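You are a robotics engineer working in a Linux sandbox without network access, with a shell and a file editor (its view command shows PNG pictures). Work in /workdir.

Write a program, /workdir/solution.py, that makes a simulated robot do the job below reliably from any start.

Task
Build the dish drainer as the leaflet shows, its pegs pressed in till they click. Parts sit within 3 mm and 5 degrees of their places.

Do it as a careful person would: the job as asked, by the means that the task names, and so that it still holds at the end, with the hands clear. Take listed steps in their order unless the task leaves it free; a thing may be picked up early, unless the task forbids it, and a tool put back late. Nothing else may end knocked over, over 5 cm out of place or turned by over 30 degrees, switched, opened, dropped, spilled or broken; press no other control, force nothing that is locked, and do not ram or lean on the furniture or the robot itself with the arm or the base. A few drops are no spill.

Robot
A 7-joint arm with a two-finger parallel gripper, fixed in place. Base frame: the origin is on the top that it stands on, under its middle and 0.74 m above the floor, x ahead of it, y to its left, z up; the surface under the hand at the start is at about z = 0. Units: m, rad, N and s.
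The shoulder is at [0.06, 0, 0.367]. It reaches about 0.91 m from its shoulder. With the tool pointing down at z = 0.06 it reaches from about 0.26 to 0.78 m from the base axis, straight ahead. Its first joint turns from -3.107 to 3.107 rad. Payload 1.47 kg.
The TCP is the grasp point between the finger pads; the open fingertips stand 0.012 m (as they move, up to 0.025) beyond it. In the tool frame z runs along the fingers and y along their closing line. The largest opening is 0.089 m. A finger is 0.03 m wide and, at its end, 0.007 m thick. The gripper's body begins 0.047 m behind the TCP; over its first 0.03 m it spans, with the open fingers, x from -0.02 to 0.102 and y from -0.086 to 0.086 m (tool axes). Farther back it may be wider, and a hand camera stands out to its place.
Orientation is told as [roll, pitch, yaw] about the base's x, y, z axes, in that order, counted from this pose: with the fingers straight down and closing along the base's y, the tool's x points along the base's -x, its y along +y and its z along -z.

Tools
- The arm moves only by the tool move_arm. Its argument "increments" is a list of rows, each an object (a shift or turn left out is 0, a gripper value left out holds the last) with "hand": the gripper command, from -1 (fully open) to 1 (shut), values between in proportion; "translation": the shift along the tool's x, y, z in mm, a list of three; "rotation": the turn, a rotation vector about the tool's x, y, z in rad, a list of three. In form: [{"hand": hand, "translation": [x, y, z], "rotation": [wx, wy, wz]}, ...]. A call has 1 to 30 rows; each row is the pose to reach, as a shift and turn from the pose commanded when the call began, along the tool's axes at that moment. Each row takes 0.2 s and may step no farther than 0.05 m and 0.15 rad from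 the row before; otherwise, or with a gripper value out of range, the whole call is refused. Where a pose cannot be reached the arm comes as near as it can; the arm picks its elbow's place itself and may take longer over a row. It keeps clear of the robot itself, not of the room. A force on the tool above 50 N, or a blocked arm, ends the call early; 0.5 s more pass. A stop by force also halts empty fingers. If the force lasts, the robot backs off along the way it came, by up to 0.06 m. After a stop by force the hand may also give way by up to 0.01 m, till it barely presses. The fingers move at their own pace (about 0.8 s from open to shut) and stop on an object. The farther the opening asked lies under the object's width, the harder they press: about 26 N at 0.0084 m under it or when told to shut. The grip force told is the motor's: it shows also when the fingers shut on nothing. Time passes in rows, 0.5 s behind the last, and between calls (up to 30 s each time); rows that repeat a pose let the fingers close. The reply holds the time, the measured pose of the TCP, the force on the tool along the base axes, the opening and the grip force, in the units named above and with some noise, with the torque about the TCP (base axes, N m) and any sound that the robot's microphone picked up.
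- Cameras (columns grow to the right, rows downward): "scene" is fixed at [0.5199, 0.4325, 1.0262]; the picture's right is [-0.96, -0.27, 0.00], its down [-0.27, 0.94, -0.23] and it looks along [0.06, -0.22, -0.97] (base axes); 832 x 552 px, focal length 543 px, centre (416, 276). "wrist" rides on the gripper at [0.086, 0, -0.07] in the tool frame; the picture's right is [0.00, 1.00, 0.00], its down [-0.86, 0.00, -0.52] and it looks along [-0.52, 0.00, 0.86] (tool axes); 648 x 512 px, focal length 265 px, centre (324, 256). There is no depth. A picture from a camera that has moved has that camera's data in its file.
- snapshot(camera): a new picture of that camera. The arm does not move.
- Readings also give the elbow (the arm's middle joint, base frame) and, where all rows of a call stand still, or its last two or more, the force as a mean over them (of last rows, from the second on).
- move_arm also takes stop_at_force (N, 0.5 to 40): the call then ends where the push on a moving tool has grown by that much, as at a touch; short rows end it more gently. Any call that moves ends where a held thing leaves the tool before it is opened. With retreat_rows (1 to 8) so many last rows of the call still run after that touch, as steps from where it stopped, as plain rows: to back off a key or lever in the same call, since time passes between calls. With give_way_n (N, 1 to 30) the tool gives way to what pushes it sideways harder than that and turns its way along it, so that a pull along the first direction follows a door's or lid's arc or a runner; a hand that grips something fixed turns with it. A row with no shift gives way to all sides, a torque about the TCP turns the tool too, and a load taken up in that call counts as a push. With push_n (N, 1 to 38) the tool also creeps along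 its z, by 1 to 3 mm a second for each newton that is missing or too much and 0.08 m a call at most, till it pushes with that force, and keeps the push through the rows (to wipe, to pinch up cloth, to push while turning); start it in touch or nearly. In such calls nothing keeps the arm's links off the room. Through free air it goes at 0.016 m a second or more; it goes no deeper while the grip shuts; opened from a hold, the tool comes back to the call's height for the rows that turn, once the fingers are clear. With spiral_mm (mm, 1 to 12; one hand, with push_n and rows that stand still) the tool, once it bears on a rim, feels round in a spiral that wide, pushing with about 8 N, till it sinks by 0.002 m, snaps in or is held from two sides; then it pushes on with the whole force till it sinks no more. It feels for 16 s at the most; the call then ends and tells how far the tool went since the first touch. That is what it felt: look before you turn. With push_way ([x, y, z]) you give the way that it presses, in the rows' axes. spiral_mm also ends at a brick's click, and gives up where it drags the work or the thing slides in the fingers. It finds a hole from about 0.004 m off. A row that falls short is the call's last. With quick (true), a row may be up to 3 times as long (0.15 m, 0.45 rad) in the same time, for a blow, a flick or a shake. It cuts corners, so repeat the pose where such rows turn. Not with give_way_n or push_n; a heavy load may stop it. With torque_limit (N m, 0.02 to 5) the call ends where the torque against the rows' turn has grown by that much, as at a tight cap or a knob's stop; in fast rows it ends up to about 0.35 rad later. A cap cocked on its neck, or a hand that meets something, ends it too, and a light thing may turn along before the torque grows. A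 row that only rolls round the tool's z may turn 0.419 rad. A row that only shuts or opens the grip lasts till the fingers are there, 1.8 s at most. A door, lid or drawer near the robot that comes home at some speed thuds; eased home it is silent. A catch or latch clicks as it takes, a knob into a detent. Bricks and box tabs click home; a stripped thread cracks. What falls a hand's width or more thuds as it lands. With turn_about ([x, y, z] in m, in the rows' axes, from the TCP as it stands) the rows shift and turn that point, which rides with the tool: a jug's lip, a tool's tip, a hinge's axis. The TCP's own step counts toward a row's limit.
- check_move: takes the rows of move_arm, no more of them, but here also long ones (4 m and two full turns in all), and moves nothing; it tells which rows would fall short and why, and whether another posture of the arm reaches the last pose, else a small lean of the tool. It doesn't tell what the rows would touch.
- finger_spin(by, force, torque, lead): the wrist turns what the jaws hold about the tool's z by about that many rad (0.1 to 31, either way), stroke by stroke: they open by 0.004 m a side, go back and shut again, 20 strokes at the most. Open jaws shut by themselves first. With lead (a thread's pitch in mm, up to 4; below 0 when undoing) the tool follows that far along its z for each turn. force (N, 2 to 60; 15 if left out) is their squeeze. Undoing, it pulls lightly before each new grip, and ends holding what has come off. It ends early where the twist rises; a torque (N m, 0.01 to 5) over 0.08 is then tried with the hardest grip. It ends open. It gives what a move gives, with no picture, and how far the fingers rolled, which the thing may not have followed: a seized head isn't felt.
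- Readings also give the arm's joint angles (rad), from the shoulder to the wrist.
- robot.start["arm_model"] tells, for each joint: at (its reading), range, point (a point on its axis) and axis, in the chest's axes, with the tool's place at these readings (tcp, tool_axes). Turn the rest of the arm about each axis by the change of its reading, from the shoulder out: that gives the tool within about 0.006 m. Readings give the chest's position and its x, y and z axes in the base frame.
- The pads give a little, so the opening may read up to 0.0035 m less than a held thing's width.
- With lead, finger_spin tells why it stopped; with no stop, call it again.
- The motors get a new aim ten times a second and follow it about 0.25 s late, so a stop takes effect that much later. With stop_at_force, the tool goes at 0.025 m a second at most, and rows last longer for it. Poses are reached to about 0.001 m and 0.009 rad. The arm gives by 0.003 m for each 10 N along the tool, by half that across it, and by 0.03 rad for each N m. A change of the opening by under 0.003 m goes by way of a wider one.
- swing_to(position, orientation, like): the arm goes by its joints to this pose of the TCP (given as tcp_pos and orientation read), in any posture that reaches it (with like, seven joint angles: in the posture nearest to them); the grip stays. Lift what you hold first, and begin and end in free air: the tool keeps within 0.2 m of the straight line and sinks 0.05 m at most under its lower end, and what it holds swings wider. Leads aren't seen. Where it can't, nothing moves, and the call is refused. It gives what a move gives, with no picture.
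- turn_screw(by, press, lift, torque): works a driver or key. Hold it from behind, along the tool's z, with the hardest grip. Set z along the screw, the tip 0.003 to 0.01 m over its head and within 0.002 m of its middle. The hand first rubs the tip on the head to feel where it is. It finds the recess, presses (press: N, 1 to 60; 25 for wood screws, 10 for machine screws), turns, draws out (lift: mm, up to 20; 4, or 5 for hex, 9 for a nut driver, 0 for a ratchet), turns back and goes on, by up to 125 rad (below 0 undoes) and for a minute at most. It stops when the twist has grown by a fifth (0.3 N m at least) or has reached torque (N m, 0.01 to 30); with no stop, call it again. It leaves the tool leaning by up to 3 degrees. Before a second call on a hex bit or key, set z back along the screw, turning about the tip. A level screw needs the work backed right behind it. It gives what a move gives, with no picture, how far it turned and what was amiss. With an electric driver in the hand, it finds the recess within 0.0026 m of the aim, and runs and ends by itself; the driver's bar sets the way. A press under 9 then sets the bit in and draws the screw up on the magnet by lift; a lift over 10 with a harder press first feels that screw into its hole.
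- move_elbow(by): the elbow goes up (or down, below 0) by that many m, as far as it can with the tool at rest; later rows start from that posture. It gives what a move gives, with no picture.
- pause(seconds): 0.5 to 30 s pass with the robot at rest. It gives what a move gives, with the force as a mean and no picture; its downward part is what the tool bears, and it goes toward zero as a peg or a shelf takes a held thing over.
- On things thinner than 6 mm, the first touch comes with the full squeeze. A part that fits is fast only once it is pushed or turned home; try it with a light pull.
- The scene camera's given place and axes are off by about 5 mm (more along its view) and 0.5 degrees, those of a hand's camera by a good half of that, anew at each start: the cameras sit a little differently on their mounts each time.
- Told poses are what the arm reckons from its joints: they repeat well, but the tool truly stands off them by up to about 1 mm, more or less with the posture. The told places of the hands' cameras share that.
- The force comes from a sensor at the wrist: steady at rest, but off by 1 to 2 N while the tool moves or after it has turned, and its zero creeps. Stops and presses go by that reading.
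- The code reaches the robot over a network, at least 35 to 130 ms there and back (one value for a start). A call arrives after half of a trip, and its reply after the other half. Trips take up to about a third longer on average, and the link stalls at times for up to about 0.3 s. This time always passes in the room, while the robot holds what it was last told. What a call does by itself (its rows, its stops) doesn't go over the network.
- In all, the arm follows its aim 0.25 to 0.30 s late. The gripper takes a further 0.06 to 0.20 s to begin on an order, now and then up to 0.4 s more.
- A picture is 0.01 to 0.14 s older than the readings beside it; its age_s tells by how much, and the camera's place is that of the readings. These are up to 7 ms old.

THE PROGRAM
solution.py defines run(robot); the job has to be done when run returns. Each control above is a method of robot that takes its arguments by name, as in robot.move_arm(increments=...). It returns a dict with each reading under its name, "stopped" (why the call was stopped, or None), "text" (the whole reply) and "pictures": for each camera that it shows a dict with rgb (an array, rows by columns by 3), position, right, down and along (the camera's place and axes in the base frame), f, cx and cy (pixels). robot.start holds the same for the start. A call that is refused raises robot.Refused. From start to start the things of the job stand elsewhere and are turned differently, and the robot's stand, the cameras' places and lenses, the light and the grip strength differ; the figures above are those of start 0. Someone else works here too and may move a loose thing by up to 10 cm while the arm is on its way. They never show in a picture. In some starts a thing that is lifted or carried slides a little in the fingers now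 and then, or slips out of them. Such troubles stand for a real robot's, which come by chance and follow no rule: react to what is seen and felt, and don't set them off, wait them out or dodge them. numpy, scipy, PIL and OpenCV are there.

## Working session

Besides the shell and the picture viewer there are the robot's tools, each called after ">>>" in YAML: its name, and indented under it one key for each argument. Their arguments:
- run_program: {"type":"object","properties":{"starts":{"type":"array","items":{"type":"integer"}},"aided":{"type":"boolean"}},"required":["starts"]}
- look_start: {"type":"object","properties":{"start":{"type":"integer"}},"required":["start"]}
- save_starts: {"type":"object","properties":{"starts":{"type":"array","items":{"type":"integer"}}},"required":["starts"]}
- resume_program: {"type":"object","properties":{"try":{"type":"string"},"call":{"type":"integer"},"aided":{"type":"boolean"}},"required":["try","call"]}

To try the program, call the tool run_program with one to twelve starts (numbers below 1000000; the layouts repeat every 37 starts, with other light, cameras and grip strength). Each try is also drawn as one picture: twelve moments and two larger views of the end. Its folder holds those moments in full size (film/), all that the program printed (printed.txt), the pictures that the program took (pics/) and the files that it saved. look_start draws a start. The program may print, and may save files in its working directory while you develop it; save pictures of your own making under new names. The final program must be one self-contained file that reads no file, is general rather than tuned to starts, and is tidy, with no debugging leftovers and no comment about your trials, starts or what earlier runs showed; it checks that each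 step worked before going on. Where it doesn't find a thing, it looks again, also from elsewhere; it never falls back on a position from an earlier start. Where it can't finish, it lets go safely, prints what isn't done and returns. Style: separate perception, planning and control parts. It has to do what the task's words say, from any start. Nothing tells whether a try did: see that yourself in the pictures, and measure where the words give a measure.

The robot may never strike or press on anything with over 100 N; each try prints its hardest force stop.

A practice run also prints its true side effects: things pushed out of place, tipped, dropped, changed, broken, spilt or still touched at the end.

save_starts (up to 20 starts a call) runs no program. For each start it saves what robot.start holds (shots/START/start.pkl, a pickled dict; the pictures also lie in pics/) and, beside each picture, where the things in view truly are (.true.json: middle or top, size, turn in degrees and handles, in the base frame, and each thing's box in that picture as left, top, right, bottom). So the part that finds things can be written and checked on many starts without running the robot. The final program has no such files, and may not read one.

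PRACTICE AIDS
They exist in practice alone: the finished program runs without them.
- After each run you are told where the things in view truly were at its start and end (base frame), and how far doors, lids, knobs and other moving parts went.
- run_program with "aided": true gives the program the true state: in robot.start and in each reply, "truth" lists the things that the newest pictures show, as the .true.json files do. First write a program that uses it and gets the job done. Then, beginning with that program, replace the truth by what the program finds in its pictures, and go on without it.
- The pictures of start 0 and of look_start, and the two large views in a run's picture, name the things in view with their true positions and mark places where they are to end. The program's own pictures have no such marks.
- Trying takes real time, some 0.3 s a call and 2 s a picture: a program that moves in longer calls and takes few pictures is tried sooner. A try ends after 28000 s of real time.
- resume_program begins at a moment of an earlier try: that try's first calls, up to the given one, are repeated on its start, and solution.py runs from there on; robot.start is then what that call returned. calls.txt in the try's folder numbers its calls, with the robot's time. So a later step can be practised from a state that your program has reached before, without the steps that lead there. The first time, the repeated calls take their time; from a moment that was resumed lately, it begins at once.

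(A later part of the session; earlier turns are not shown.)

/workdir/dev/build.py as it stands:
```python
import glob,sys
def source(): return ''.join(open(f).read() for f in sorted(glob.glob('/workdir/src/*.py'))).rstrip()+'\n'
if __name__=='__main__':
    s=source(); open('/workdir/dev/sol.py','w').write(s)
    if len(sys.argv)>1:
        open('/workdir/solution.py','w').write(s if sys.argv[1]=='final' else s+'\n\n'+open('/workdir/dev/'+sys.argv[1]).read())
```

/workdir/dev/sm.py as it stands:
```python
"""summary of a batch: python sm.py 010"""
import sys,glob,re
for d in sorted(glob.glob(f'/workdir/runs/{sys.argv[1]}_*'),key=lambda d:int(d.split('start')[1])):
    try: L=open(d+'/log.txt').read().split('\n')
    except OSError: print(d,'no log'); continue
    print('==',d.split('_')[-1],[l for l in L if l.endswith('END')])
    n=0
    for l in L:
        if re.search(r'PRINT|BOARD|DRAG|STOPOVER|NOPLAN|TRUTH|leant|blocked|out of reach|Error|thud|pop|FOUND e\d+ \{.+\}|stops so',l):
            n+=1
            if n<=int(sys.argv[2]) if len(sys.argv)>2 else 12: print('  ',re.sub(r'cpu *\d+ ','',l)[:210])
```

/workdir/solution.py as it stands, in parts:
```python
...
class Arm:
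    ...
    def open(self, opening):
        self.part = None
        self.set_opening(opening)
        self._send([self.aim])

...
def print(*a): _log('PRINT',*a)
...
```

>>> run_program:
  starts: [1010,1003,67,84,1047,1084]
  aided: true

```text
start 1010: the program ran to its end; ended at 410 s after 292 calls; force stops 0; side effects: none; picture: runs/039_start1010/film.png
truly, at the start (base frame, m): slotted rail middle [0.33, 0.03, 0.022], turned -90.0 degrees; slotted rail middle [0.272, 0.03, 0.022], turned -90.0 degrees; plate fin middle [0.87, 0.045, 0.048], turned -180.0 degrees; plate fin middle [0.836, 0.045, 0.048], turned -180.0 degrees; plate fin middle [0.802, 0.045, 0.048], turned -180.0 degrees; plate fin middle [0.768, 0.045, 0.048], turned -180.0 degrees; plate fin middle [0.734, 0.045, 0.048], turned -180.0 degrees; cutlery pot middle [0.198, 0.005, 0.056], turned -180.0 degrees; cup peg middle [0.43, 0.182, 0.054], turned -180.0 degrees; cup peg middle [0.372, 0.182, 0.054], turned -180.0 degrees; cup peg middle [0.314, 0.182, 0.054], turned -180.0 degrees; cup peg middle [0.256, 0.182, 0.054], turned -180.0 degrees; cup peg middle [0.198, 0.182, 0.054], turned -180.0 degrees; drainer base middle [0.53, 0.03, 0.024], turned -180.0 degrees; grey work board middle [0.53, 0.065, 0.016], turned -180.0 degrees; dish drainer leaflet middle [0.655, -0.23, 0.133], turned 178.0 degrees
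truly, at the end (base frame, m): slotted rail middle [0.57, -0.042, 0.037], turned -180.0 degrees; slotted rail middle [0.57, 0.039, 0.037], turned 0.0 degrees; plate fin middle [0.638, -0.001, 0.066], turned -180.0 degrees; plate fin middle [0.604, -0.001, 0.066], turned 180.0 degrees; plate fin middle [0.57, -0.001, 0.066], turned 180.0 degrees; plate fin middle [0.536, -0.001, 0.066], turned -180.0 degrees; plate fin middle [0.502, -0.001, 0.066], turned -180.0 degrees; cutlery pot middle [0.421, -0.01, 0.071], turned 135.0 degrees; cup peg middle [0.646, 0.104, 0.069], turned 164.0 degrees; cup peg middle [0.588, 0.104, 0.069], turned 164.0 degrees; cup peg middle [0.531, 0.104, 0.069], turned 162.0 degrees; cup peg middle [0.473, 0.104, 0.069], turned 151.0 degrees; cup peg middle [0.414, 0.104, 0.069], turned 137.0 degrees; drainer base middle [0.53, 0.03, 0.024], turned -180.0 degrees; grey work board middle [0.53, 0.065, 0.016], turned -180.0 degrees; dish drainer leaflet middle [0.655, -0.23, 0.133], turned 178.0 degrees

start 1003: the program ran to its end; ended at 418 s after 281 calls; force stops 0; side effects: none; picture: runs/039_start1003/film.png
truly, at the start (base frame, m): slotted rail middle [0.33, 0.03, 0.022], turned -90.0 degrees; slotted rail middle [0.272, 0.03, 0.022], turned -90.0 degrees; plate fin middle [0.87, 0.045, 0.048], turned -180.0 degrees; plate fin middle [0.836, 0.045, 0.048], turned -180.0 degrees; plate fin middle [0.802, 0.045, 0.048], turned -180.0 degrees; plate fin middle [0.768, 0.045, 0.048], turned -180.0 degrees; plate fin middle [0.734, 0.045, 0.048], turned -180.0 degrees; cutlery pot middle [0.198, 0.005, 0.056], turned -180.0 degrees; cup peg middle [0.43, 0.182, 0.054], turned -180.0 degrees; cup peg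 middle [0.372, 0.182, 0.054], turned -180.0 degrees; cup peg middle [0.314, 0.182, 0.054], turned -180.0 degrees; cup peg middle [0.256, 0.182, 0.054], turned -180.0 degrees; cup peg middle [0.198, 0.182, 0.054], turned -180.0 degrees; dish drainer leaflet middle [0.454, -0.208, 0.133], turned -179.0 degrees; drainer base middle [0.53, 0.03, 0.024], turned -180.0 degrees; grey work board middle [0.53, 0.065, 0.016], turned -180.0 degrees
truly, at the end (base frame, m): slotted rail middle [0.57, -0.042, 0.037], turned -180.0 degrees; slotted rail middle [0.57, 0.039, 0.037], turned 0.0 degrees; plate fin middle [0.638, -0.001, 0.066], turned 180.0 degrees; plate fin middle [0.604, -0.001, 0.066], turned -180.0 degrees; plate fin middle [0.57, -0.001, 0.066], turned -180.0 degrees; plate fin middle [0.536, -0.001, 0.066], turned -180.0 degrees; plate fin middle [0.502, -0.001, 0.066], turned -180.0 degrees; cutlery pot middle [0.421, -0.011, 0.071], turned 135.0 degrees; cup peg middle [0.646, 0.104, 0.069], turned 165.0 degrees; cup peg middle [0.588, 0.104, 0.069], turned 164.0 degrees; cup peg middle [0.53, 0.104, 0.069], turned 164.0 degrees; cup peg middle [0.473, 0.104, 0.069], turned 149.0 degrees; cup peg middle [0.414, 0.104, 0.069], turned 136.0 degrees; drainer base middle [0.53, 0.03, 0.024], turned -180.0 degrees; grey work board middle [0.53, 0.065, 0.016], turned -180.0 degrees; dish drainer leaflet middle [0.454, -0.208, 0.133], turned -179.0 degrees

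start 67: the program ran to its end; ended at 404 s after 273 calls; force stops 0; side effects: none; picture: runs/039_start67/film.png
truly, at the start (base frame, m): slotted rail middle [0.33, 0.03, 0.022], turned -90.0 degrees; slotted rail middle [0.272, 0.03, 0.022], turned -90.0 degrees; plate fin middle [0.87, 0.045, 0.048], turned -180.0 degrees; plate fin middle [0.836, 0.045, 0.048], turned -180.0 degrees; plate fin middle [0.802, 0.045, 0.048], turned -180.0 degrees; plate fin middle [0.768, 0.045, 0.048], turned -180.0 degrees; plate fin middle [0.734, 0.045, 0.048], turned -180.0 degrees; cutlery pot middle [0.198, 0.005, 0.056], turned -180.0 degrees; cup peg middle [0.43, 0.182, 0.054], turned -180.0 degrees; cup peg middle [0.372, 0.182, 0.054], turned -180.0 degrees; cup peg middle [0.314, 0.182, 0.054], turned -180.0 degrees; cup peg middle [0.256, 0.182, 0.054], turned -180.0 degrees; cup peg middle [0.198, 0.182, 0.054], turned -180.0 degrees; drainer base middle [0.53, 0.03, 0.024], turned -180.0 degrees; grey work board middle [0.53, 0.065, 0.016], turned -180.0 degrees; dish drainer leaflet middle [0.473, -0.217, 0.133], turned -179.0 degrees
truly, at the end (base frame, m): slotted rail middle [0.57, -0.042, 0.037], turned 180.0 degrees; slotted rail middle [0.57, 0.039, 0.037], turned 0.0 degrees; plate fin middle [0.638, -0.001, 0.066], turned -180.0 degrees; plate fin middle [0.604, -0.001, 0.066], turned 180.0 degrees; plate fin middle [0.57, -0.001, 0.066], turned -180.0 degrees; plate fin middle [0.536, -0.001, 0.066], turned -180.0 degrees; plate fin middle [0.502, -0.001, 0.066], turned -180.0 degrees; cutlery pot middle [0.421, -0.011, 0.071], turned 135.0 degrees; cup peg middle [0.646, 0.104, 0.069], turned 165.0 degrees; cup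 peg middle [0.588, 0.104, 0.069], turned 165.0 degrees; cup peg middle [0.53, 0.104, 0.069], turned 165.0 degrees; cup peg middle [0.473, 0.104, 0.069], turned 151.0 degrees; cup peg middle [0.415, 0.104, 0.069], turned 138.0 degrees; drainer base middle [0.53, 0.03, 0.024], turned -180.0 degrees; grey work board middle [0.53, 0.065, 0.016], turned -180.0 degrees; dish drainer leaflet middle [0.473, -0.217, 0.133], turned -179.0 degrees

start 84: the program ran to its end; ended at 529 s after 343 calls; force stops 0; side effects: none; picture: runs/039_start84/film.png
truly, at the start (base frame, m): slotted rail middle [0.33, 0.03, 0.022], turned -90.0 degrees; slotted rail middle [0.272, 0.03, 0.022], turned -90.0 degrees; plate fin middle [0.87, 0.045, 0.048], turned -180.0 degrees; plate fin middle [0.836, 0.045, 0.048], turned -180.0 degrees; plate fin middle [0.802, 0.045, 0.048], turned -180.0 degrees; plate fin middle [0.768, 0.045, 0.048], turned -180.0 degrees; plate fin middle [0.734, 0.045, 0.048], turned -180.0 degrees; cutlery pot middle [0.198, 0.005, 0.056], turned -180.0 degrees; cup peg middle [0.43, 0.182, 0.054], turned -180.0 degrees; cup peg middle [0.372, 0.182, 0.054], turned -180.0 degrees; cup peg middle [0.314, 0.182, 0.054], turned -180.0 degrees; cup peg middle [0.256, 0.182, 0.054], turned -180.0 degrees; cup peg middle [0.198, 0.182, 0.054], turned -180.0 degrees; drainer base middle [0.53, 0.03, 0.024], turned -180.0 degrees; grey work board middle [0.53, 0.065, 0.016], turned -180.0 degrees
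truly, at the end (base frame, m): slotted rail middle [0.57, -0.042, 0.037], turned 180.0 degrees; slotted rail middle [0.57, 0.039, 0.037], turned 0.0 degrees; plate fin middle [0.638, -0.001, 0.066], turned 180.0 degrees; plate fin middle [0.604, -0.001, 0.066], turned 180.0 degrees; plate fin middle [0.57, -0.001, 0.066], turned 180.0 degrees; plate fin middle [0.536, -0.001, 0.066], turned 180.0 degrees; plate fin middle [0.502, -0.001, 0.066], turned 180.0 degrees; cutlery pot middle [0.421, -0.011, 0.071], turned 135.0 degrees; cup peg middle [0.647, 0.104, 0.07], turned 165.0 degrees; cup peg middle [0.589, 0.104, 0.069], turned 165.0 degrees; cup peg middle [0.531, 0.104, 0.069], turned 164.0 degrees; cup peg middle [0.473, 0.104, 0.069], turned 150.0 degrees; cup peg middle [0.415, 0.104, 0.069], turned 137.0 degrees; drainer base middle [0.53, 0.03, 0.024], turned 180.0 degrees; grey work board middle [0.53, 0.065, 0.016], turned -180.0 degrees; dish drainer leaflet middle [0.611, -0.279, 0.133], turned 167.0 degrees

start 1047: the program ran to its end; ended at 416 s after 282 calls; force stops 0; side effects: none; picture: runs/039_start1047/film.png
truly, at the start (base frame, m): slotted rail middle [0.33, 0.03, 0.022], turned -90.0 degrees; slotted rail middle [0.272, 0.03, 0.022], turned -90.0 degrees; plate fin middle [0.87, 0.045, 0.048], turned -180.0 degrees; plate fin middle [0.836, 0.045, 0.048], turned -180.0 degrees; plate fin middle [0.802, 0.045, 0.048], turned -180.0 degrees; plate fin middle [0.768, 0.045, 0.048], turned -180.0 degrees; plate fin middle [0.734, 0.045, 0.048], turned -180.0 degrees; cutlery pot middle [0.198, 0.005, 0.056], turned -180.0 degrees; cup peg middle [0.43, 0.182, 0.054], turned -180.0 degrees; cup peg middle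 [0.372, 0.182, 0.054], turned -180.0 degrees; cup peg middle [0.314, 0.182, 0.054], turned -180.0 degrees; cup peg middle [0.256, 0.182, 0.054], turned -180.0 degrees; cup peg middle [0.198, 0.182, 0.054], turned -180.0 degrees; grey work board middle [0.53, 0.065, 0.016], turned -180.0 degrees; drainer base middle [0.53, 0.03, 0.024], turned -180.0 degrees
truly, at the end (base frame, m): slotted rail middle [0.57, -0.042, 0.037], turned 180.0 degrees; slotted rail middle [0.57, 0.039, 0.037], turned 0.0 degrees; plate fin middle [0.638, -0.001, 0.066], turned 180.0 degrees; plate fin middle [0.604, -0.001, 0.066], turned -180.0 degrees; plate fin middle [0.57, -0.002, 0.066], turned -180.0 degrees; plate fin middle [0.536, -0.001, 0.066], turned -180.0 degrees; plate fin middle [0.502, -0.001, 0.066], turned 180.0 degrees; cutlery pot middle [0.421, -0.011, 0.071], turned 135.0 degrees; cup peg middle [0.646, 0.104, 0.069], turned 164.0 degrees; cup peg middle [0.589, 0.104, 0.07], turned 165.0 degrees; cup peg middle [0.53, 0.104, 0.069], turned 163.0 degrees; cup peg middle [0.473, 0.104, 0.069], turned 150.0 degrees; cup peg middle [0.415, 0.104, 0.069], turned 136.0 degrees; drainer base middle [0.53, 0.03, 0.024], turned 180.0 degrees; grey work board middle [0.53, 0.065, 0.016], turned -180.0 degrees; dish drainer leaflet middle [0.655, -0.23, 0.133], turned 178.0 degrees

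start 1084: the program ran to its end; ended at 410 s after 285 calls; force stops 0; side effects: none; picture: runs/039_start1084/film.png
truly, at the start (base frame, m): slotted rail middle [0.33, 0.03, 0.022], turned -90.0 degrees; slotted rail middle [0.272, 0.03, 0.022], turned -90.0 degrees; plate fin middle [0.87, 0.045, 0.048], turned -180.0 degrees; plate fin middle [0.836, 0.045, 0.048], turned -180.0 degrees; plate fin middle [0.802, 0.045, 0.048], turned -180.0 degrees; plate fin middle [0.768, 0.045, 0.048], turned -180.0 degrees; plate fin middle [0.734, 0.045, 0.048], turned -180.0 degrees; cutlery pot middle [0.198, 0.005, 0.056], turned -180.0 degrees; cup peg middle [0.43, 0.182, 0.054], turned -180.0 degrees; cup peg middle [0.372, 0.182, 0.054], turned -180.0 degrees; cup peg middle [0.314, 0.182, 0.054], turned -180.0 degrees; cup peg middle [0.256, 0.182, 0.054], turned -180.0 degrees; cup peg middle [0.198, 0.182, 0.054], turned -180.0 degrees; dish drainer leaflet middle [0.655, -0.23, 0.133], turned 178.0 degrees
truly, at the end (base frame, m): slotted rail middle [0.57, -0.042, 0.037], turned -180.0 degrees; slotted rail middle [0.57, 0.039, 0.037], turned 0.0 degrees; plate fin middle [0.638, -0.002, 0.066], turned -180.0 degrees; plate fin middle [0.604, -0.002, 0.066], turned -180.0 degrees; plate fin middle [0.57, -0.001, 0.066], turned -180.0 degrees; plate fin middle [0.536, -0.001, 0.066], turned -180.0 degrees; plate fin middle [0.502, -0.001, 0.066], turned -180.0 degrees; cutlery pot middle [0.421, -0.011, 0.071], turned 135.0 degrees; cup peg middle [0.646, 0.104, 0.069], turned 162.0 degrees; cup peg middle [0.589, 0.104, 0.069], turned 164.0 degrees; cup peg middle [0.53, 0.104, 0.069], turned 165.0 degrees; cup peg middle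 [0.473, 0.104, 0.069], turned 150.0 degrees; cup peg middle [0.414, 0.104, 0.069], turned 138.0 degrees; drainer base middle [0.53, 0.03, 0.024], turned 180.0 degrees; grey work board middle [0.53, 0.065, 0.016], turned -180.0 degrees; dish drainer leaflet middle [0.655, -0.23, 0.133], turned 178.0 degrees
```

```bash
cd /workdir; python3 dev/sm.py 039 14; cd runs; for s in 1010 1003 67 84 1047 1084; do echo == $s $(grep -c "heard.*snap" 039_start$s/log.txt); grep "HELD" 039_start$s/log.txt | awk '{for(i=1;i<=NF;i++) if($i=="d") z=$(i+3); gsub(/\]/,"",z); if (z+0<-4) print}' | cut -c1-150; done; grep -n -A14 "PLAN.*fin \[83[4-7]" 039_start1003/log.txt | cut -c1-230
```

```text
== start67 ['404.0 c273 cpu 55 END']
   404.0 c273 PRINT The drainer is built.
== start84 ['528.8 c343 cpu102 END']
   219.8 c145 PRINT Looking again: the fin slipped out of the fingers.
   227.4 c150 TRUTH elsewhere plate fin [0.822, 0.048, 0.035] -143.0 90
   286.9 c177 PRINT Looking again: the fingers didn't close on the fin.
   294.9 c183 TRUTH elsewhere plate fin [0.84, 0.046, 0.035] 32.0 90
   528.8 c343 PRINT The drainer is built.
== start1003 ['418.3 c281 cpu 54 END']
   418.3 c281 PRINT The drainer is built.
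== start1010 ['410.3 c292 cpu 56 END']
   410.3 c292 PRINT The drainer is built.
== start1047 ['415.5 c282 cpu 55 END']
   415.5 c282 PRINT The drainer is built.
== start1084 ['410.1 c285 cpu 55 END']
   410.1 c285 PRINT The drainer is built.
== 1010 5
176.7 c117 cpu 33 HELD e29 fin 0.64 d [-0.3, 0.1, -4.8] err [-0.2, -0.1, 0.5] tilt 0.1/0
202.6 c138 cpu 35 HELD e35 fin 0.58 d [-0.2, -0.5, -4.8] err [0.3, 0.5, 0.7] tilt 0.6/1
== 1003 5
== 67 5
196.5 c123 cpu 35 HELD e33 fin 0.67 d [0.0, -0.1, -10.7] err [0.7, -0.0, -0.5] tilt 0.4/0
== 84 5
== 1047 5
173.0 c108 cpu 32 HELD e27 fin 0.67 d [-0.2, -0.0, -5.1] err [-0.5, -0.1, 0.0] tilt 0.3/0
229.6 c149 cpu 38 HELD e39 fin 0.66 d [-0.2, 0.1, -5.0] err [-0.4, -0.5, -0.6] tilt 0.6/0
== 1084 5
139:180.7 c112 cpu 34 PLAN e31 fin [836.0, 44.0, 48.0] hold [0.0, 0.0, 70.0] depth 24 cant -16 open 24 pick (270, [0.0, -16.0]) place (270, [0.0, 0.0]) 
140-183.6 c113 cpu 34    . move_ 1  [0.6201, -0.002, 0.1585] F [0.0, 0.1, 0.1] w 0.0241 0.1 q3 0.035 lag [-0.0, -0.2, -0.2]
141-185.6 c114 cpu 34    . swing 0  [0.8207, 0.0448, 0.1582] F [-0.3, 0.2, 0.2] w 0.0241 0.1 q3 0.035 lag [0.1, 0.4, -0.5]
142-187.2 c115 cpu 34    . move_ 1  [0.821, 0.0441, 0.1269] F [0.1, 0.4, 0.0] w 0.0241 0.0 q3 0.037 lag [0.4, -0.3, 0.5]
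143-187.2 c116 cpu 34 REFIT e32 check_before_taking fin 0.77 d [0.3, -0.0, -0.2] [-0.0, -0.0, 0.1] err [0.0, -0.6, -0.5] tilt 0.1/0
144-188.5 c117 cpu 34    . move_ 2  [0.8243, 0.0446, 0.1148] F [-0.1, 0.4, 0.1] w 0.0241 0.2 q3 0.037 lag [0.2, 0.1, 0.1]
145-190.6 c118 cpu 34    . move_ 7 {'stop_at_force': 8} [0.8329, 0.0448, 0.0865] F [-0.3, 0.0, 0.0] w 0.0241 0.1 q3 0.037 lag [0.6, 0.5, 0.6]
146-192.0 c119 cpu 34    . move_ 1  [0.8313, 0.045, 0.0867] F [-2.7, 0.4, 1.3] w 0.0111 9.3 q3 0.04 lag [-1.0, 0.7, 0.8]
147-193.9 c120 cpu 34    . move_ 2 {'stop_at_force': 8} [0.8314, 0.0447, 0.095] F [-2.3, 0.2, -1.0] w 0.0115 5.2 q3 0.038 lag [-0.9, 0.4, 0.1]
148-196.2 c121 cpu 34    . move_ 8 {'stop_at_force': 14} [0.8129, 0.0444, 0.1146] F [0.1, -0.2, -0.4] w 0.0059 18.3 q3 0.042 lag [0.1, 0.1, 0.7]
149-200.2 c122 cpu 35    . move_ 12  [0.6031, -0.001, 0.1451] F [0.0, 0.0, -0.5] w 0.0059 18.7 q3 0.04 lag [-0.5, 0.3, -1.0]
150-200.2 c123 cpu 35 HELD e33 fin 0.56 d [-0.1, -0.4, 0.7] err [-0.1, -0.7, 1.0] tilt 0.3/0
151-200.2 c123 cpu 35 REFIT e34 follow_board base 0.55 d [0.3, 0.1, 0.2] [0.0, 0.0, 0.0] err [-0.1, -0.7, -1.5] tilt 0.0/0
152-201.5 c124 cpu 35    . move_ 1  [0.6042, -0.0009, 0.1453] F [0.0, -0.1, -0.5] w 0.0059 18.0 q3 0.04 lag [-0.1, 0.0, 0.2]
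153-203.9 c125 cpu 35    . move_ 9 {'stop_at_force': 8} [0.6054, -0.0013, 0.1062] F [-0.9, -0.5, 4.3] w 0.0059 18.3 q3 0.042 lag [1.1, -0.4, 2.9]
```

```bash
cd /workdir/dev && ./py build.py final; cd /workdir; wc solution.py; ls; ls dev src; python3 -m pyflakes solution.py 2>&1 | head
```

```text
  2055  12581 102203 solution.py
dev
pics
runs
shots
solution.py
src
start0
dev:
__pycache__
bm.py
build.py
dv.py
exp1.py
exp2.py
f.sh
hooks.py
hooks_inj.py
hooks_res.py
hooks_stop.py
inject.py
kin.py
lib0.py
mk.sh
mkres.py
mkstop.sh
mont.py
pl.py
py
slips.py
sm.py
sol.py
t.py
t1.py
t10.py
t11.py
t2.py
t3.py
t4.py
t5.py
t6.py
t7.py
t8.py
t9.py
t_find.py
t_hand.py
vis.py

src:
00_head.py
10_kit.py
15_hand.py
20_vision.py
25_search.py
28_scene.py
40_plan.py
60_control.py
80_job.py
python3.13: No module named pyflakes
```

```bash
cd /workdir; sed -n 1,420p solution.py
```

```text
"""Builds the dish drainer: rails on their studs, fins in the slots, pot in its ring, pegs clicked home.

The file has five parts: geometry, the kit (shapes and seats of the parts), perception (fits
those shapes to pictures of the wrist camera), planning (grasps and paths) and control.
"""
import contextlib
import copy
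import functools
import heapq
import itertools
import math

import cv2
import numpy as np
from scipy.spatial.transform import Rotation

# ======================================================================================
# Geometry: poses are 4 x 4 matrices, lengths are in m
# ======================================================================================

MM = 0.001
DEG = math.pi / 180
X, Y, Z = np.eye(3)
FINGERS_DOWN = np.diag([-1.0, 1.0, -1.0])


def unit(v):
    return v / np.maximum(np.linalg.norm(v, axis=-1, keepdims=True), 1e-12)


def turn(rotvec):
    return Rotation.from_rotvec(rotvec).as_matrix()


def rotvec_of(rotation):
    return Rotation.from_matrix(rotation).as_rotvec()


def turn_between(a, b):
    """The smallest rotation that takes direction a to direction b."""
    axis = np.cross(a, b)
    return turn(unit(axis) * math.atan2(np.linalg.norm(axis), np.dot(a, b)))


def angle_between(a, b):
    return math.atan2(np.linalg.norm(np.cross(a, b)), np.dot(a, b))


def frame(position=(0, 0, 0), rotation=np.eye(3)):
    pose = np.eye(4)
    pose[:3, :3], pose[:3, 3] = rotation, position
    return pose


def squared_up(pose):
    """The pose with the rounding errors taken out of its rotation."""
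    return frame(pose[:3, 3], Rotation.from_matrix(pose[:3, :3]).as_matrix())


def inverse(pose):
    return frame(-pose[:3, :3].T @ pose[:3, 3], pose[:3, :3].T)


def apply(pose, points):
    return np.asarray(points) @ pose[:3, :3].T + pose[:3, 3]


def shifted(pose, offset):
    return frame(pose[:3, 3] + offset, pose[:3, :3])


def turned(pose, rotation, pivot):
    return frame(pivot + rotation @ (pose[:3, 3] - pivot), rotation @ pose[:3, :3])


def box(x, y, z):
    """A box as its lower and upper corner, from three ranges in mm."""
    return np.sort(np.array([x, y, z], float), axis=1).T * MM


def box_distance(boxes, points):
    """Signed distance of each point from the nearest box."""
    out = np.maximum(boxes[:, None, 0] - points, points - boxes[:, None, 1])
    return (np.linalg.norm(np.maximum(out, 0), axis=2) + np.minimum(out.max(axis=2), 0)).min(axis=0)


def box_corners(boxes):
    return np.array([corner for low, high in boxes for corner in itertools.product(*zip(low, high))])


def box_skin(boxes, spacing):
    """Points on the surfaces of boxes."""
    skins = []
    for low, high in boxes:
        counts = np.ceil((high - low) / spacing).astype(int)
        index = np.indices(counts + 1).reshape(3, -1).T
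        index = index[((index == 0) | (index == counts)).any(axis=1)]
        skins.append(low + index / counts * (high - low))
    return np.concatenate(skins)


def boxes_block(boxes, eye, points, shrink):
    """Tells for each point whether a box, made smaller by shrink, stands between it and the eye."""
    span = points - eye
    span = np.where(np.abs(span) < 1e-9, 1e-9, span)
    low = (boxes[:, None, 0] + shrink - eye) / span
    high = (boxes[:, None, 1] - shrink - eye) / span
    enter, leave = np.minimum(low, high).max(axis=2), np.maximum(low, high).min(axis=2)
    return ((enter < leave) & (enter < 1) & (leave > 0)).any(axis=0)


# ======================================================================================
# The kit: shapes (given in mm, z up as assembled) and where each part belongs on the base
# ======================================================================================

EDGE_SPACING = 4.0


def edge_rows(points, along, face_a, face_b, radius=0.0):
    """Edge samples: place, direction, the normals of the two faces, radius of a round side."""
    columns = [np.broadcast_to(c, points.shape) for c in (points * MM, along, face_a, face_b)]
    return np.column_stack(columns + [np.full(len(points), radius * MM)])


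def line_edge(start, end, face_a, face_b, radius=0.0):
    start, end = np.array(start, float), np.array(end, float)
    count = round(np.linalg.norm(end - start) / EDGE_SPACING)
    share = (np.arange(count)[:, None] + 0.5) / max(count, 1)
    return edge_rows(start + share * (end - start), unit(end - start), face_a, face_b, radius)


def circle_edge(x, y, z, radius, face=Z, wall=False):
    """A circle on a face; with wall it also shows from the side, as the rim of a cylinder."""
    count = max(12, round(2 * math.pi * radius / EDGE_SPACING))
    angles = np.arange(count) * 2 * math.pi / count
    out = np.column_stack([np.cos(angles), np.sin(angles), np.zeros(count)])
    return edge_rows(np.array([x, y, z]) + radius * out, np.cross(Z, out), face, out if wall else face)


def round_sides(x, y, low, high, radius):
    """The two outlines of an upright cylinder, which move round it with the eye."""
    return np.vstack([line_edge((x, y, low), (x, y, high), 0 * Z, 0 * Z, r) for r in (radius, -radius)])


def prism_edges(outline, u, v, low, high):
    """Edges of an anticlockwise outline in the plane (u, v), drawn out along u x v."""
    w = np.cross(u, v)
    corners = np.array(outline, float) @ np.array([u, v])
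    ahead = np.roll(corners, -1, axis=0)
    walls = np.cross(unit(ahead - corners), w)
    rows = []
    for i, (start, end) in enumerate(zip(corners, ahead)):
        rows += [line_edge(start + h * w, end + h * w, side * w, walls[i]) for h, side in ((low, -1), (high, 1))]
        if np.cross(walls[i - 1], walls[i]) @ w > 0.5:
            rows.append(line_edge(start + low * w, start + high * w, walls[i - 1], walls[i]))
    return np.vstack(rows)


def arc(x, y, radius, first, last):
    steps = max(2, round(radius * abs(last - first) * DEG / EDGE_SPACING))
    return [(x + radius * math.cos(a), y + radius * math.sin(a)) for a in np.linspace(first, last, steps + 1) * DEG]


def round_boxes(x, y, low, high, radius):
    """Three crossed boxes that fill a cylinder."""
    return [box((x - a * radius, x + a * radius), (y - b * radius, y + b * radius), (low, high))
            for a, b in ((0.96, 0.3), (0.71, 0.71), (0.3, 0.96))]


class Shape:
    """What a thing looks like (edges, coloured spots) and what room it takes (boxes).

    The first spot is the one that searches go by; rests are the ways in which it can lie;
    small boxes can be bumped into but hide nothing.
    """

    def __init__(self, name, boxes, edges=(), spots=(), symmetry=1, rests=(), small=()):
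        self.name, self.symmetry = name, symmetry
        self.boxes = np.array(boxes)
        self.skin = box_skin([*boxes, *small], 5 * MM)
        self.bounds = np.array([[self.skin.min(axis=0), self.skin.max(axis=0)]])
        self.middle = self.bounds[0].mean(axis=0)
        self.edges = np.vstack(edges) if len(edges) else None
        self.spots = np.array([spot[1:] for spot in spots], float).reshape(-1, 3) * MM
        self.colours = np.array([spot[0] for spot in spots], int)
        self.rests = [turn(rotvec) for rotvec in rests]


TEAL, WOOD, WHITE = range(3)
ROUND = 0
UPRIGHT = 0 * Z

BOARD_THICKNESS = 8 * MM
BOARD_SPAN = (-115 * MM, 165 * MM)
BASE_THICKNESS = 15
SOCKETS = [(x, 74) for x in (116, 58, 0, -58, -116)]
SOCKET_HEIGHT = 16
RING = (-110, -40)
RING_HEIGHT = 10
RAIL_ROWS = (-71, 9)
RAIL_MIDDLE = 40
STUD_OFFSET = 92
STUD_HEIGHT = 12
SLOTS = (-68, -34, 0, 34, 68)
SLOT_FLOOR = 12


def base_shape():
    outline = [point for quarter, (x, y) in enumerate(((1, 1), (-1, 1), (-1, -1), (1, -1)))
               for point in arc(148.6 * x, 98.7 * y, 3, 90 * quarter, 90 * quarter + 90)]
    edges = [prism_edges(outline, X, Y, -BASE_THICKNESS, -1.2), circle_edge(*RING, RING_HEIGHT, 33.9),
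             circle_edge(*RING, RING_HEIGHT - 2, 29.6)]
    boxes = [box((-152, 152), (-102, 102), (-BASE_THICKNESS, -0.6))]
    for x, y in SOCKETS:
        edges += [circle_edge(x, y, SOCKET_HEIGHT, 11.9), circle_edge(x, y, SOCKET_HEIGHT - 1.3, 7.3)]
        boxes += round_boxes(x, y, -2, SOCKET_HEIGHT - 1.3, 12)
    small = [box((x - 3, x + 3), (y - 3, y + 3), (0, RING_HEIGHT)) for x, y in arc(*RING, 32, 0, 360)[::2]]
    small += [box((x - 4, x + 4), (y - 4, y + 4), (0, STUD_HEIGHT)) for y in RAIL_ROWS
              for x in (RAIL_MIDDLE - STUD_OFFSET, RAIL_MIDDLE + STUD_OFFSET)]
    spots = [(WHITE, x, y, 0) for x in (0, -70, 70, -140, 140) for y in (0, -45, 45, -93, 95)]
    return Shape("base", boxes, edges, spots, rests=[UPRIGHT], small=small)


def rail_shape():
    outline = [(-104, 0), (104, 0), (104, 12), (82.8, 12), (82.8, 28)]
    for x in SLOTS[::-1]:
        outline += [(x + 5, 28), (x + 3.2, 26.2), (x + 3.2, 12), (x - 3.2, 12), (x - 3.2, 26.2), (x - 5, 28)]
    outline += [(-82.8, 28), (-82.8, 12), (-104, 12)]
    edges = [prism_edges(outline, X, Z, -11, 11)]
    edges += [circle_edge(x, 0, z, 4.4, face) for x in (-STUD_OFFSET, STUD_OFFSET) for z, face in ((12, Z), (0, -Z))]
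    walls = [-82.8] + [x + side for x in SLOTS for side in (-3.4, 3.4)] + [82.8]
    boxes = [box((-104, 104), (-11, 11), (0, 12))] + [box(walls[i:i + 2], (-11, 11), (10, 28)) for i in range(0, 12, 2)]
    spots = [(WOOD, x, 0, 7) for x in (0, -51, 51, -100, 100)] + [(WOOD, x, 0, 21) for x in (-77, -51, -17, 17, 51, 77)]
    return Shape("rail", boxes, edges, spots, 2, [UPRIGHT, X * 90 * DEG, X * 180 * DEG])


def fin_shape():
    outline = [(-62, 0), (-28.3, 0), (-28.3, -5), (-25.3, -8), (25.3, -8), (28.3, -5), (28.3, 0), (62, 0)]
    outline += arc(46, 53.5, 16, 0, 90) + arc(-32, 39.5, 30, 90, 180)
    boxes = [box((-3, 3), span, heights) for span, heights in
             (((-62, 62), (0, 44)), ((-54, 60), (0, 60)), ((-37, 49), (0, 69.5)), ((-28, 28), (-8, 2)))]
    spots = [(TEAL, 0, y, z) for y in (0, -23, 25, -46, 51) for z in (42, 22, 60)]
    return Shape("fin", boxes, [prism_edges(outline, Y, Z, -2.9, 2.9)], spots, 1, [UPRIGHT, Y * 90 * DEG, -Y * 90 * DEG])


def pot_shape():
    edges = [circle_edge(0, 0, 95, 29, wall=True), circle_edge(0, 0, 95, 26), circle_edge(0, 0, 0, 29, -Z, wall=True),
             round_sides(0, 0, 0, 95, 29.1)]
    spots = [(TEAL, x, y, z) for x, y in ((0, 0), (22, 0), (0, 22), (-22, 0), (0, -22)) for z in (48, 15, 82)]
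    return Shape("pot", round_boxes(0, 0, 0, 95, 29), edges, spots, ROUND, [UPRIGHT, X * 90 * DEG])


def peg_shape():
    edges = [round_sides(0, 0, 2, 75, 6.9), round_sides(0, 0, 75, 88, 7.8), circle_edge(0, 0, 92, 3.9, wall=True),
             circle_edge(0, 0, 88, 7.8, wall=True), circle_edge(0, 0, 75, 7.8, -Z, wall=True),
             circle_edge(0, 0, 1, 6.5, -Z, wall=True)]
    spots = [(TEAL, 0, 0, z) for z in (84, 86, 88)] + [(WOOD, 0, 0, z) for z in (25, 52)]
    boxes = round_boxes(0, 0, 0, 75, 7) + round_boxes(0, 0, 75, 90, 7.8)
    return Shape("peg", boxes, edges, spots, ROUND, [UPRIGHT, X * 90 * DEG])


BASE, RAIL, FIN, POT, PEG = base_shape(), rail_shape(), fin_shape(), pot_shape(), peg_shape()


COMB_HEIGHT = 15
COMB = Shape("comb", [box((-13, 13), (side * 33, side * 51), (-9, COMB_HEIGHT)) for side in (-1, 1)])
PEG_HOLDER = Shape("peg holder", round_boxes(0, 0, 0, 14, 12))
HOLDERS = {FIN: COMB, PEG: PEG_HOLDER}
STEPS = {RAIL: 2, FIN: 5, POT: 1, PEG: 5}


class Seat:
    """A part's place in the base's frame; entry is how far above it the part first meets its guide."""

    def __init__(self, shape, place, entry, rotation=np.eye(3)):
        self.shape, self.pose, self.entry = shape, frame(np.array(place) * MM, rotation), entry * MM


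SEATS = ([Seat(RAIL, (RAIL_MIDDLE, y, 0), STUD_HEIGHT) for y in RAIL_ROWS]
         + [Seat(FIN, (RAIL_MIDDLE + x, sum(RAIL_ROWS) / 2, SLOT_FLOOR), 16) for x in SLOTS]
         + [Seat(POT, (*RING, 0), RING_HEIGHT)]
         + [Seat(PEG, (x, y, 0.5), SOCKET_HEIGHT) for x, y in SOCKETS])


def on_board(shape, x, y, rotation):
    """A place on the bare board beside the base, for a part that is turned in a given way."""
    middle, lowest = rotation @ shape.middle / MM, (shape.skin @ rotation[2]).min() / MM
    return Seat(shape, (x - middle[0], y - middle[1], -BASE_THICKNESS - lowest), 0, rotation)


def on_comb(slot, tilt, face):
    """A fin lying across a slot of the comb with its top edge towards the base, the other edge raised by tilt."""
    inward = slot[:3, 0] * -np.sign(slot[:3, 0] @ slot[:3, 3])
    top = inward * math.cos(tilt) - Z * math.sin(tilt)
    normal = face * (Z * math.cos(tilt) + inward * math.sin(tilt))
    rotation = np.column_stack([normal, np.cross(top, normal), top])
    place = slot[:3, 3] - rotation @ FIN.middle * [1, 1, 0] + Z * (COMB_HEIGHT * MM - (FIN.skin @ rotation[2]).min())
    return Seat(FIN, place / MM, 0, rotation)


# Places on the board for a part that no single grip takes to its seat, best first.
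# A rail is left leaning past its balance, so that it settles on the next of its sides.
STOPOVERS = {
    RAIL: [on_board(RAIL, x, 135, turn(X * tilt * DEG)) for tilt in (35, 130, 90) for x in (60, 140)],
    FIN: [on_board(FIN, x, 145, turn(Z * spin * DEG) @ turn(Y * roll * DEG))
          for x in (200, 140) for spin in (90, -90) for roll in (90, -90)],
    POT: [on_board(POT, 190, 138, rotation) for rotation in (np.eye(3), turn(-Y * 90 * DEG))],
    PEG: [on_board(PEG, 190, 138, turn(-Y * 90 * DEG))]}


class Body:
    """A shape at a pose in the robot's base frame."""

    def __init__(self, shape, pose):
        self.shape, self.pose = shape, pose

    @property
    def middle(self):
        return apply(self.pose, self.shape.middle)

    def skin(self):
        return apply(self.pose, self.shape.skin)

    def distance(self, points):
        return box_distance(self.shape.boxes, apply(inverse(self.pose), points))

    def hides(self, eye, points, shrink):
        back = inverse(self.pose)
        eye, points = apply(back, eye), apply(back, points)
        hidden = boxes_block(self.shape.bounds, eye, points, min(shrink, 0))
        if hidden.any():
            hidden[hidden] = boxes_block(self.shape.boxes, eye, points[hidden], shrink)
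        return hidden

    def overlaps(self, other):
        return (other.distance(self.skin()) < 0.5 * MM).mean() > 0.25


def nearest_twin(shape, pose, like):
    """Of the poses in which a shape looks just as in this one, the one turned most like another."""
    own = pose[:3, :3].T @ like[:3, :3]
    spin = math.atan2(own[1, 0] - own[0, 1], own[0, 0] + own[1, 1])
    if shape.symmetry != ROUND:
        sector = 2 * math.pi / shape.symmetry
        spin = round(spin / sector) * sector
    return pose @ frame(rotation=turn(Z * spin))


def misfit(body, pose):
    """How far a body is off a pose: the shift of its middle in that pose's axes, and the angle."""
    off = inverse(nearest_twin(body.shape, pose, body.pose)) @ body.pose
    shift = pose[:3, :3].T @ (body.middle - apply(pose, body.shape.middle))
    return shift, np.linalg.norm(rotvec_of(off[:3, :3]))


FULL_OPENING = 0.0888


def fingertip_reach(opening):
    """How far the fingertips stand beyond the TCP; they swing forward as they close."""
    return math.sqrt(0.055 ** 2 - (opening / 2 - 0.009) ** 2) - 0.030


def finger_boxes(opening):
    """Pads, fingers and links in the tool frame."""
    half, tip = opening / 2 / MM, fingertip_reach(opening) / MM
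    boxes = []
    for side in (-1, 1):
        boxes += [box((-16, 16), (side * half, side * (half + 7.5)), (tip - 11, tip)),
                  box((-16, 16), (side * half, side * (half + 12.5)), (tip - 45, tip - 10)),
                  box((-14, 14), (side * (half + 2), side * (half + 22)), (tip - 58, tip - 40)),
                  box((-9, 9), (side * (half + 2), side * (half + 36)), (-47, tip - 54)),
                  box((-9, 9), (side * half, side * (54 + 0.72 * half)), (-60, -37))]
    return boxes


HOUSING = [box((-23, 23), (-55, 55), (-65, -47)), box((-38, 38), (-55, 55), (-160, -62)),
           box((-56, -30), (-19, 19), (-126, -87)), box((76, 112), (-16, 16), (-104, -64)),
           box((30, 105), (-14, 14), (-150, -90))]
WRIST = [box((-48, 48), (-48, 48), (-300, -160))]


# ======================================================================================
# Perception
# ======================================================================================

DIRECTIONS = 8


class View:
    """One picture of the wrist camera, with the maps that the searches and fits read."""

    def __init__(self, picture, tool, opening, mount):
        axes = np.column_stack([picture[key] for key in ("right", "down", "along")])
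        self.told = frame(picture["position"], Rotation.from_matrix(axes).as_matrix())
        self.tool, self.mount = tool, mount
        self.f = float(picture["f"])
        self.centre = np.array([picture["cx"], picture["cy"]], float) - 0.5
        rgb = cv2.GaussianBlur(np.asarray(picture["rgb"], np.float32), (0, 0), 0.7)
        self.size = np.array(rgb.shape[1::-1])
        self.tensor = self._edge_tensor(rgb)
        self.free = self._beside(tool, finger_boxes(opening) + [box((-25, 25), (-57, 57), (-65, -44.5))])
        self._colours = self._colour_maps(rgb.reshape(-1, 3))

    @property
    def pose(self):
        return self.told @ self.mount.error

    def project(self, points):
        """Pixels of points in the base frame, and the same points in the camera's frame."""
        local = apply(inverse(self.pose), points)
        return self.pixels(local), local

    def pixels(self, local):
        return local[..., :2] * (self.f / np.maximum(local[..., 2:], 0.005)) + self.centre

    def cells(self, pixels):
        """Flat indices of pixels into the maps; those outside land on the border, which isn't free."""
        u = np.clip(pixels[..., 0] + 0.5, 0, self.size[0] - 1).astype(np.int32)
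        v = np.clip(pixels[..., 1] + 0.5, 0, self.size[1] - 1).astype(np.int32)
```

```bash
cd /workdir; cat > /tmp/unused.py <<'E'
import ast,re,collections
s=open('solution.py').read()
t=ast.parse(s)
defs=[]
for n in ast.walk(t):
    if isinstance(n,(ast.FunctionDef,ast.ClassDef)): defs.append(n.name)
for n in t.body:
    if isinstance(n,ast.Assign):
        for x in ast.walk(n.targets[0]):
            if isinstance(x,ast.Name): defs.append(x.id)
    if isinstance(n,ast.Import):
        defs+= [a.asname or a.name for a in n.names]
c=collections.Counter(re.findall(r'[A-Za-z_][A-Za-z_0-9]*',s))
print([d for d in defs if c[d]<2])
print(max(len(l) for l in s.splitlines()))
E
python3 /tmp/unused.py; grep -n "truth\|open(\|print(\|debug\|TODO" solution.py; md5sum solution.py; cp solution.py /tmp/final_b.py; rm -rf /tmp/src_040; cp -r src /tmp/src_040
```

```text
[]
130
1674:    def open(self, opening):
1866:            arm.open(grasp.opening)
1936:        arm.open(grasp.release)
1978:        arm.open(min(FULL_OPENING, max(arm.opening + 10 * MM, arm.grasp.release if arm.grasp else 0)))
2040:                print(f"Looking again: {trouble}.")
2053:        print("Not done, still to be seated: " + ", ".join(f"{count} x {shape.name}" for shape, count in left.items()) + ".")
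2055:        print("The drainer is built.")
e65fc596dde4fd3d85db1794d1a3bbbe  solution.py
```

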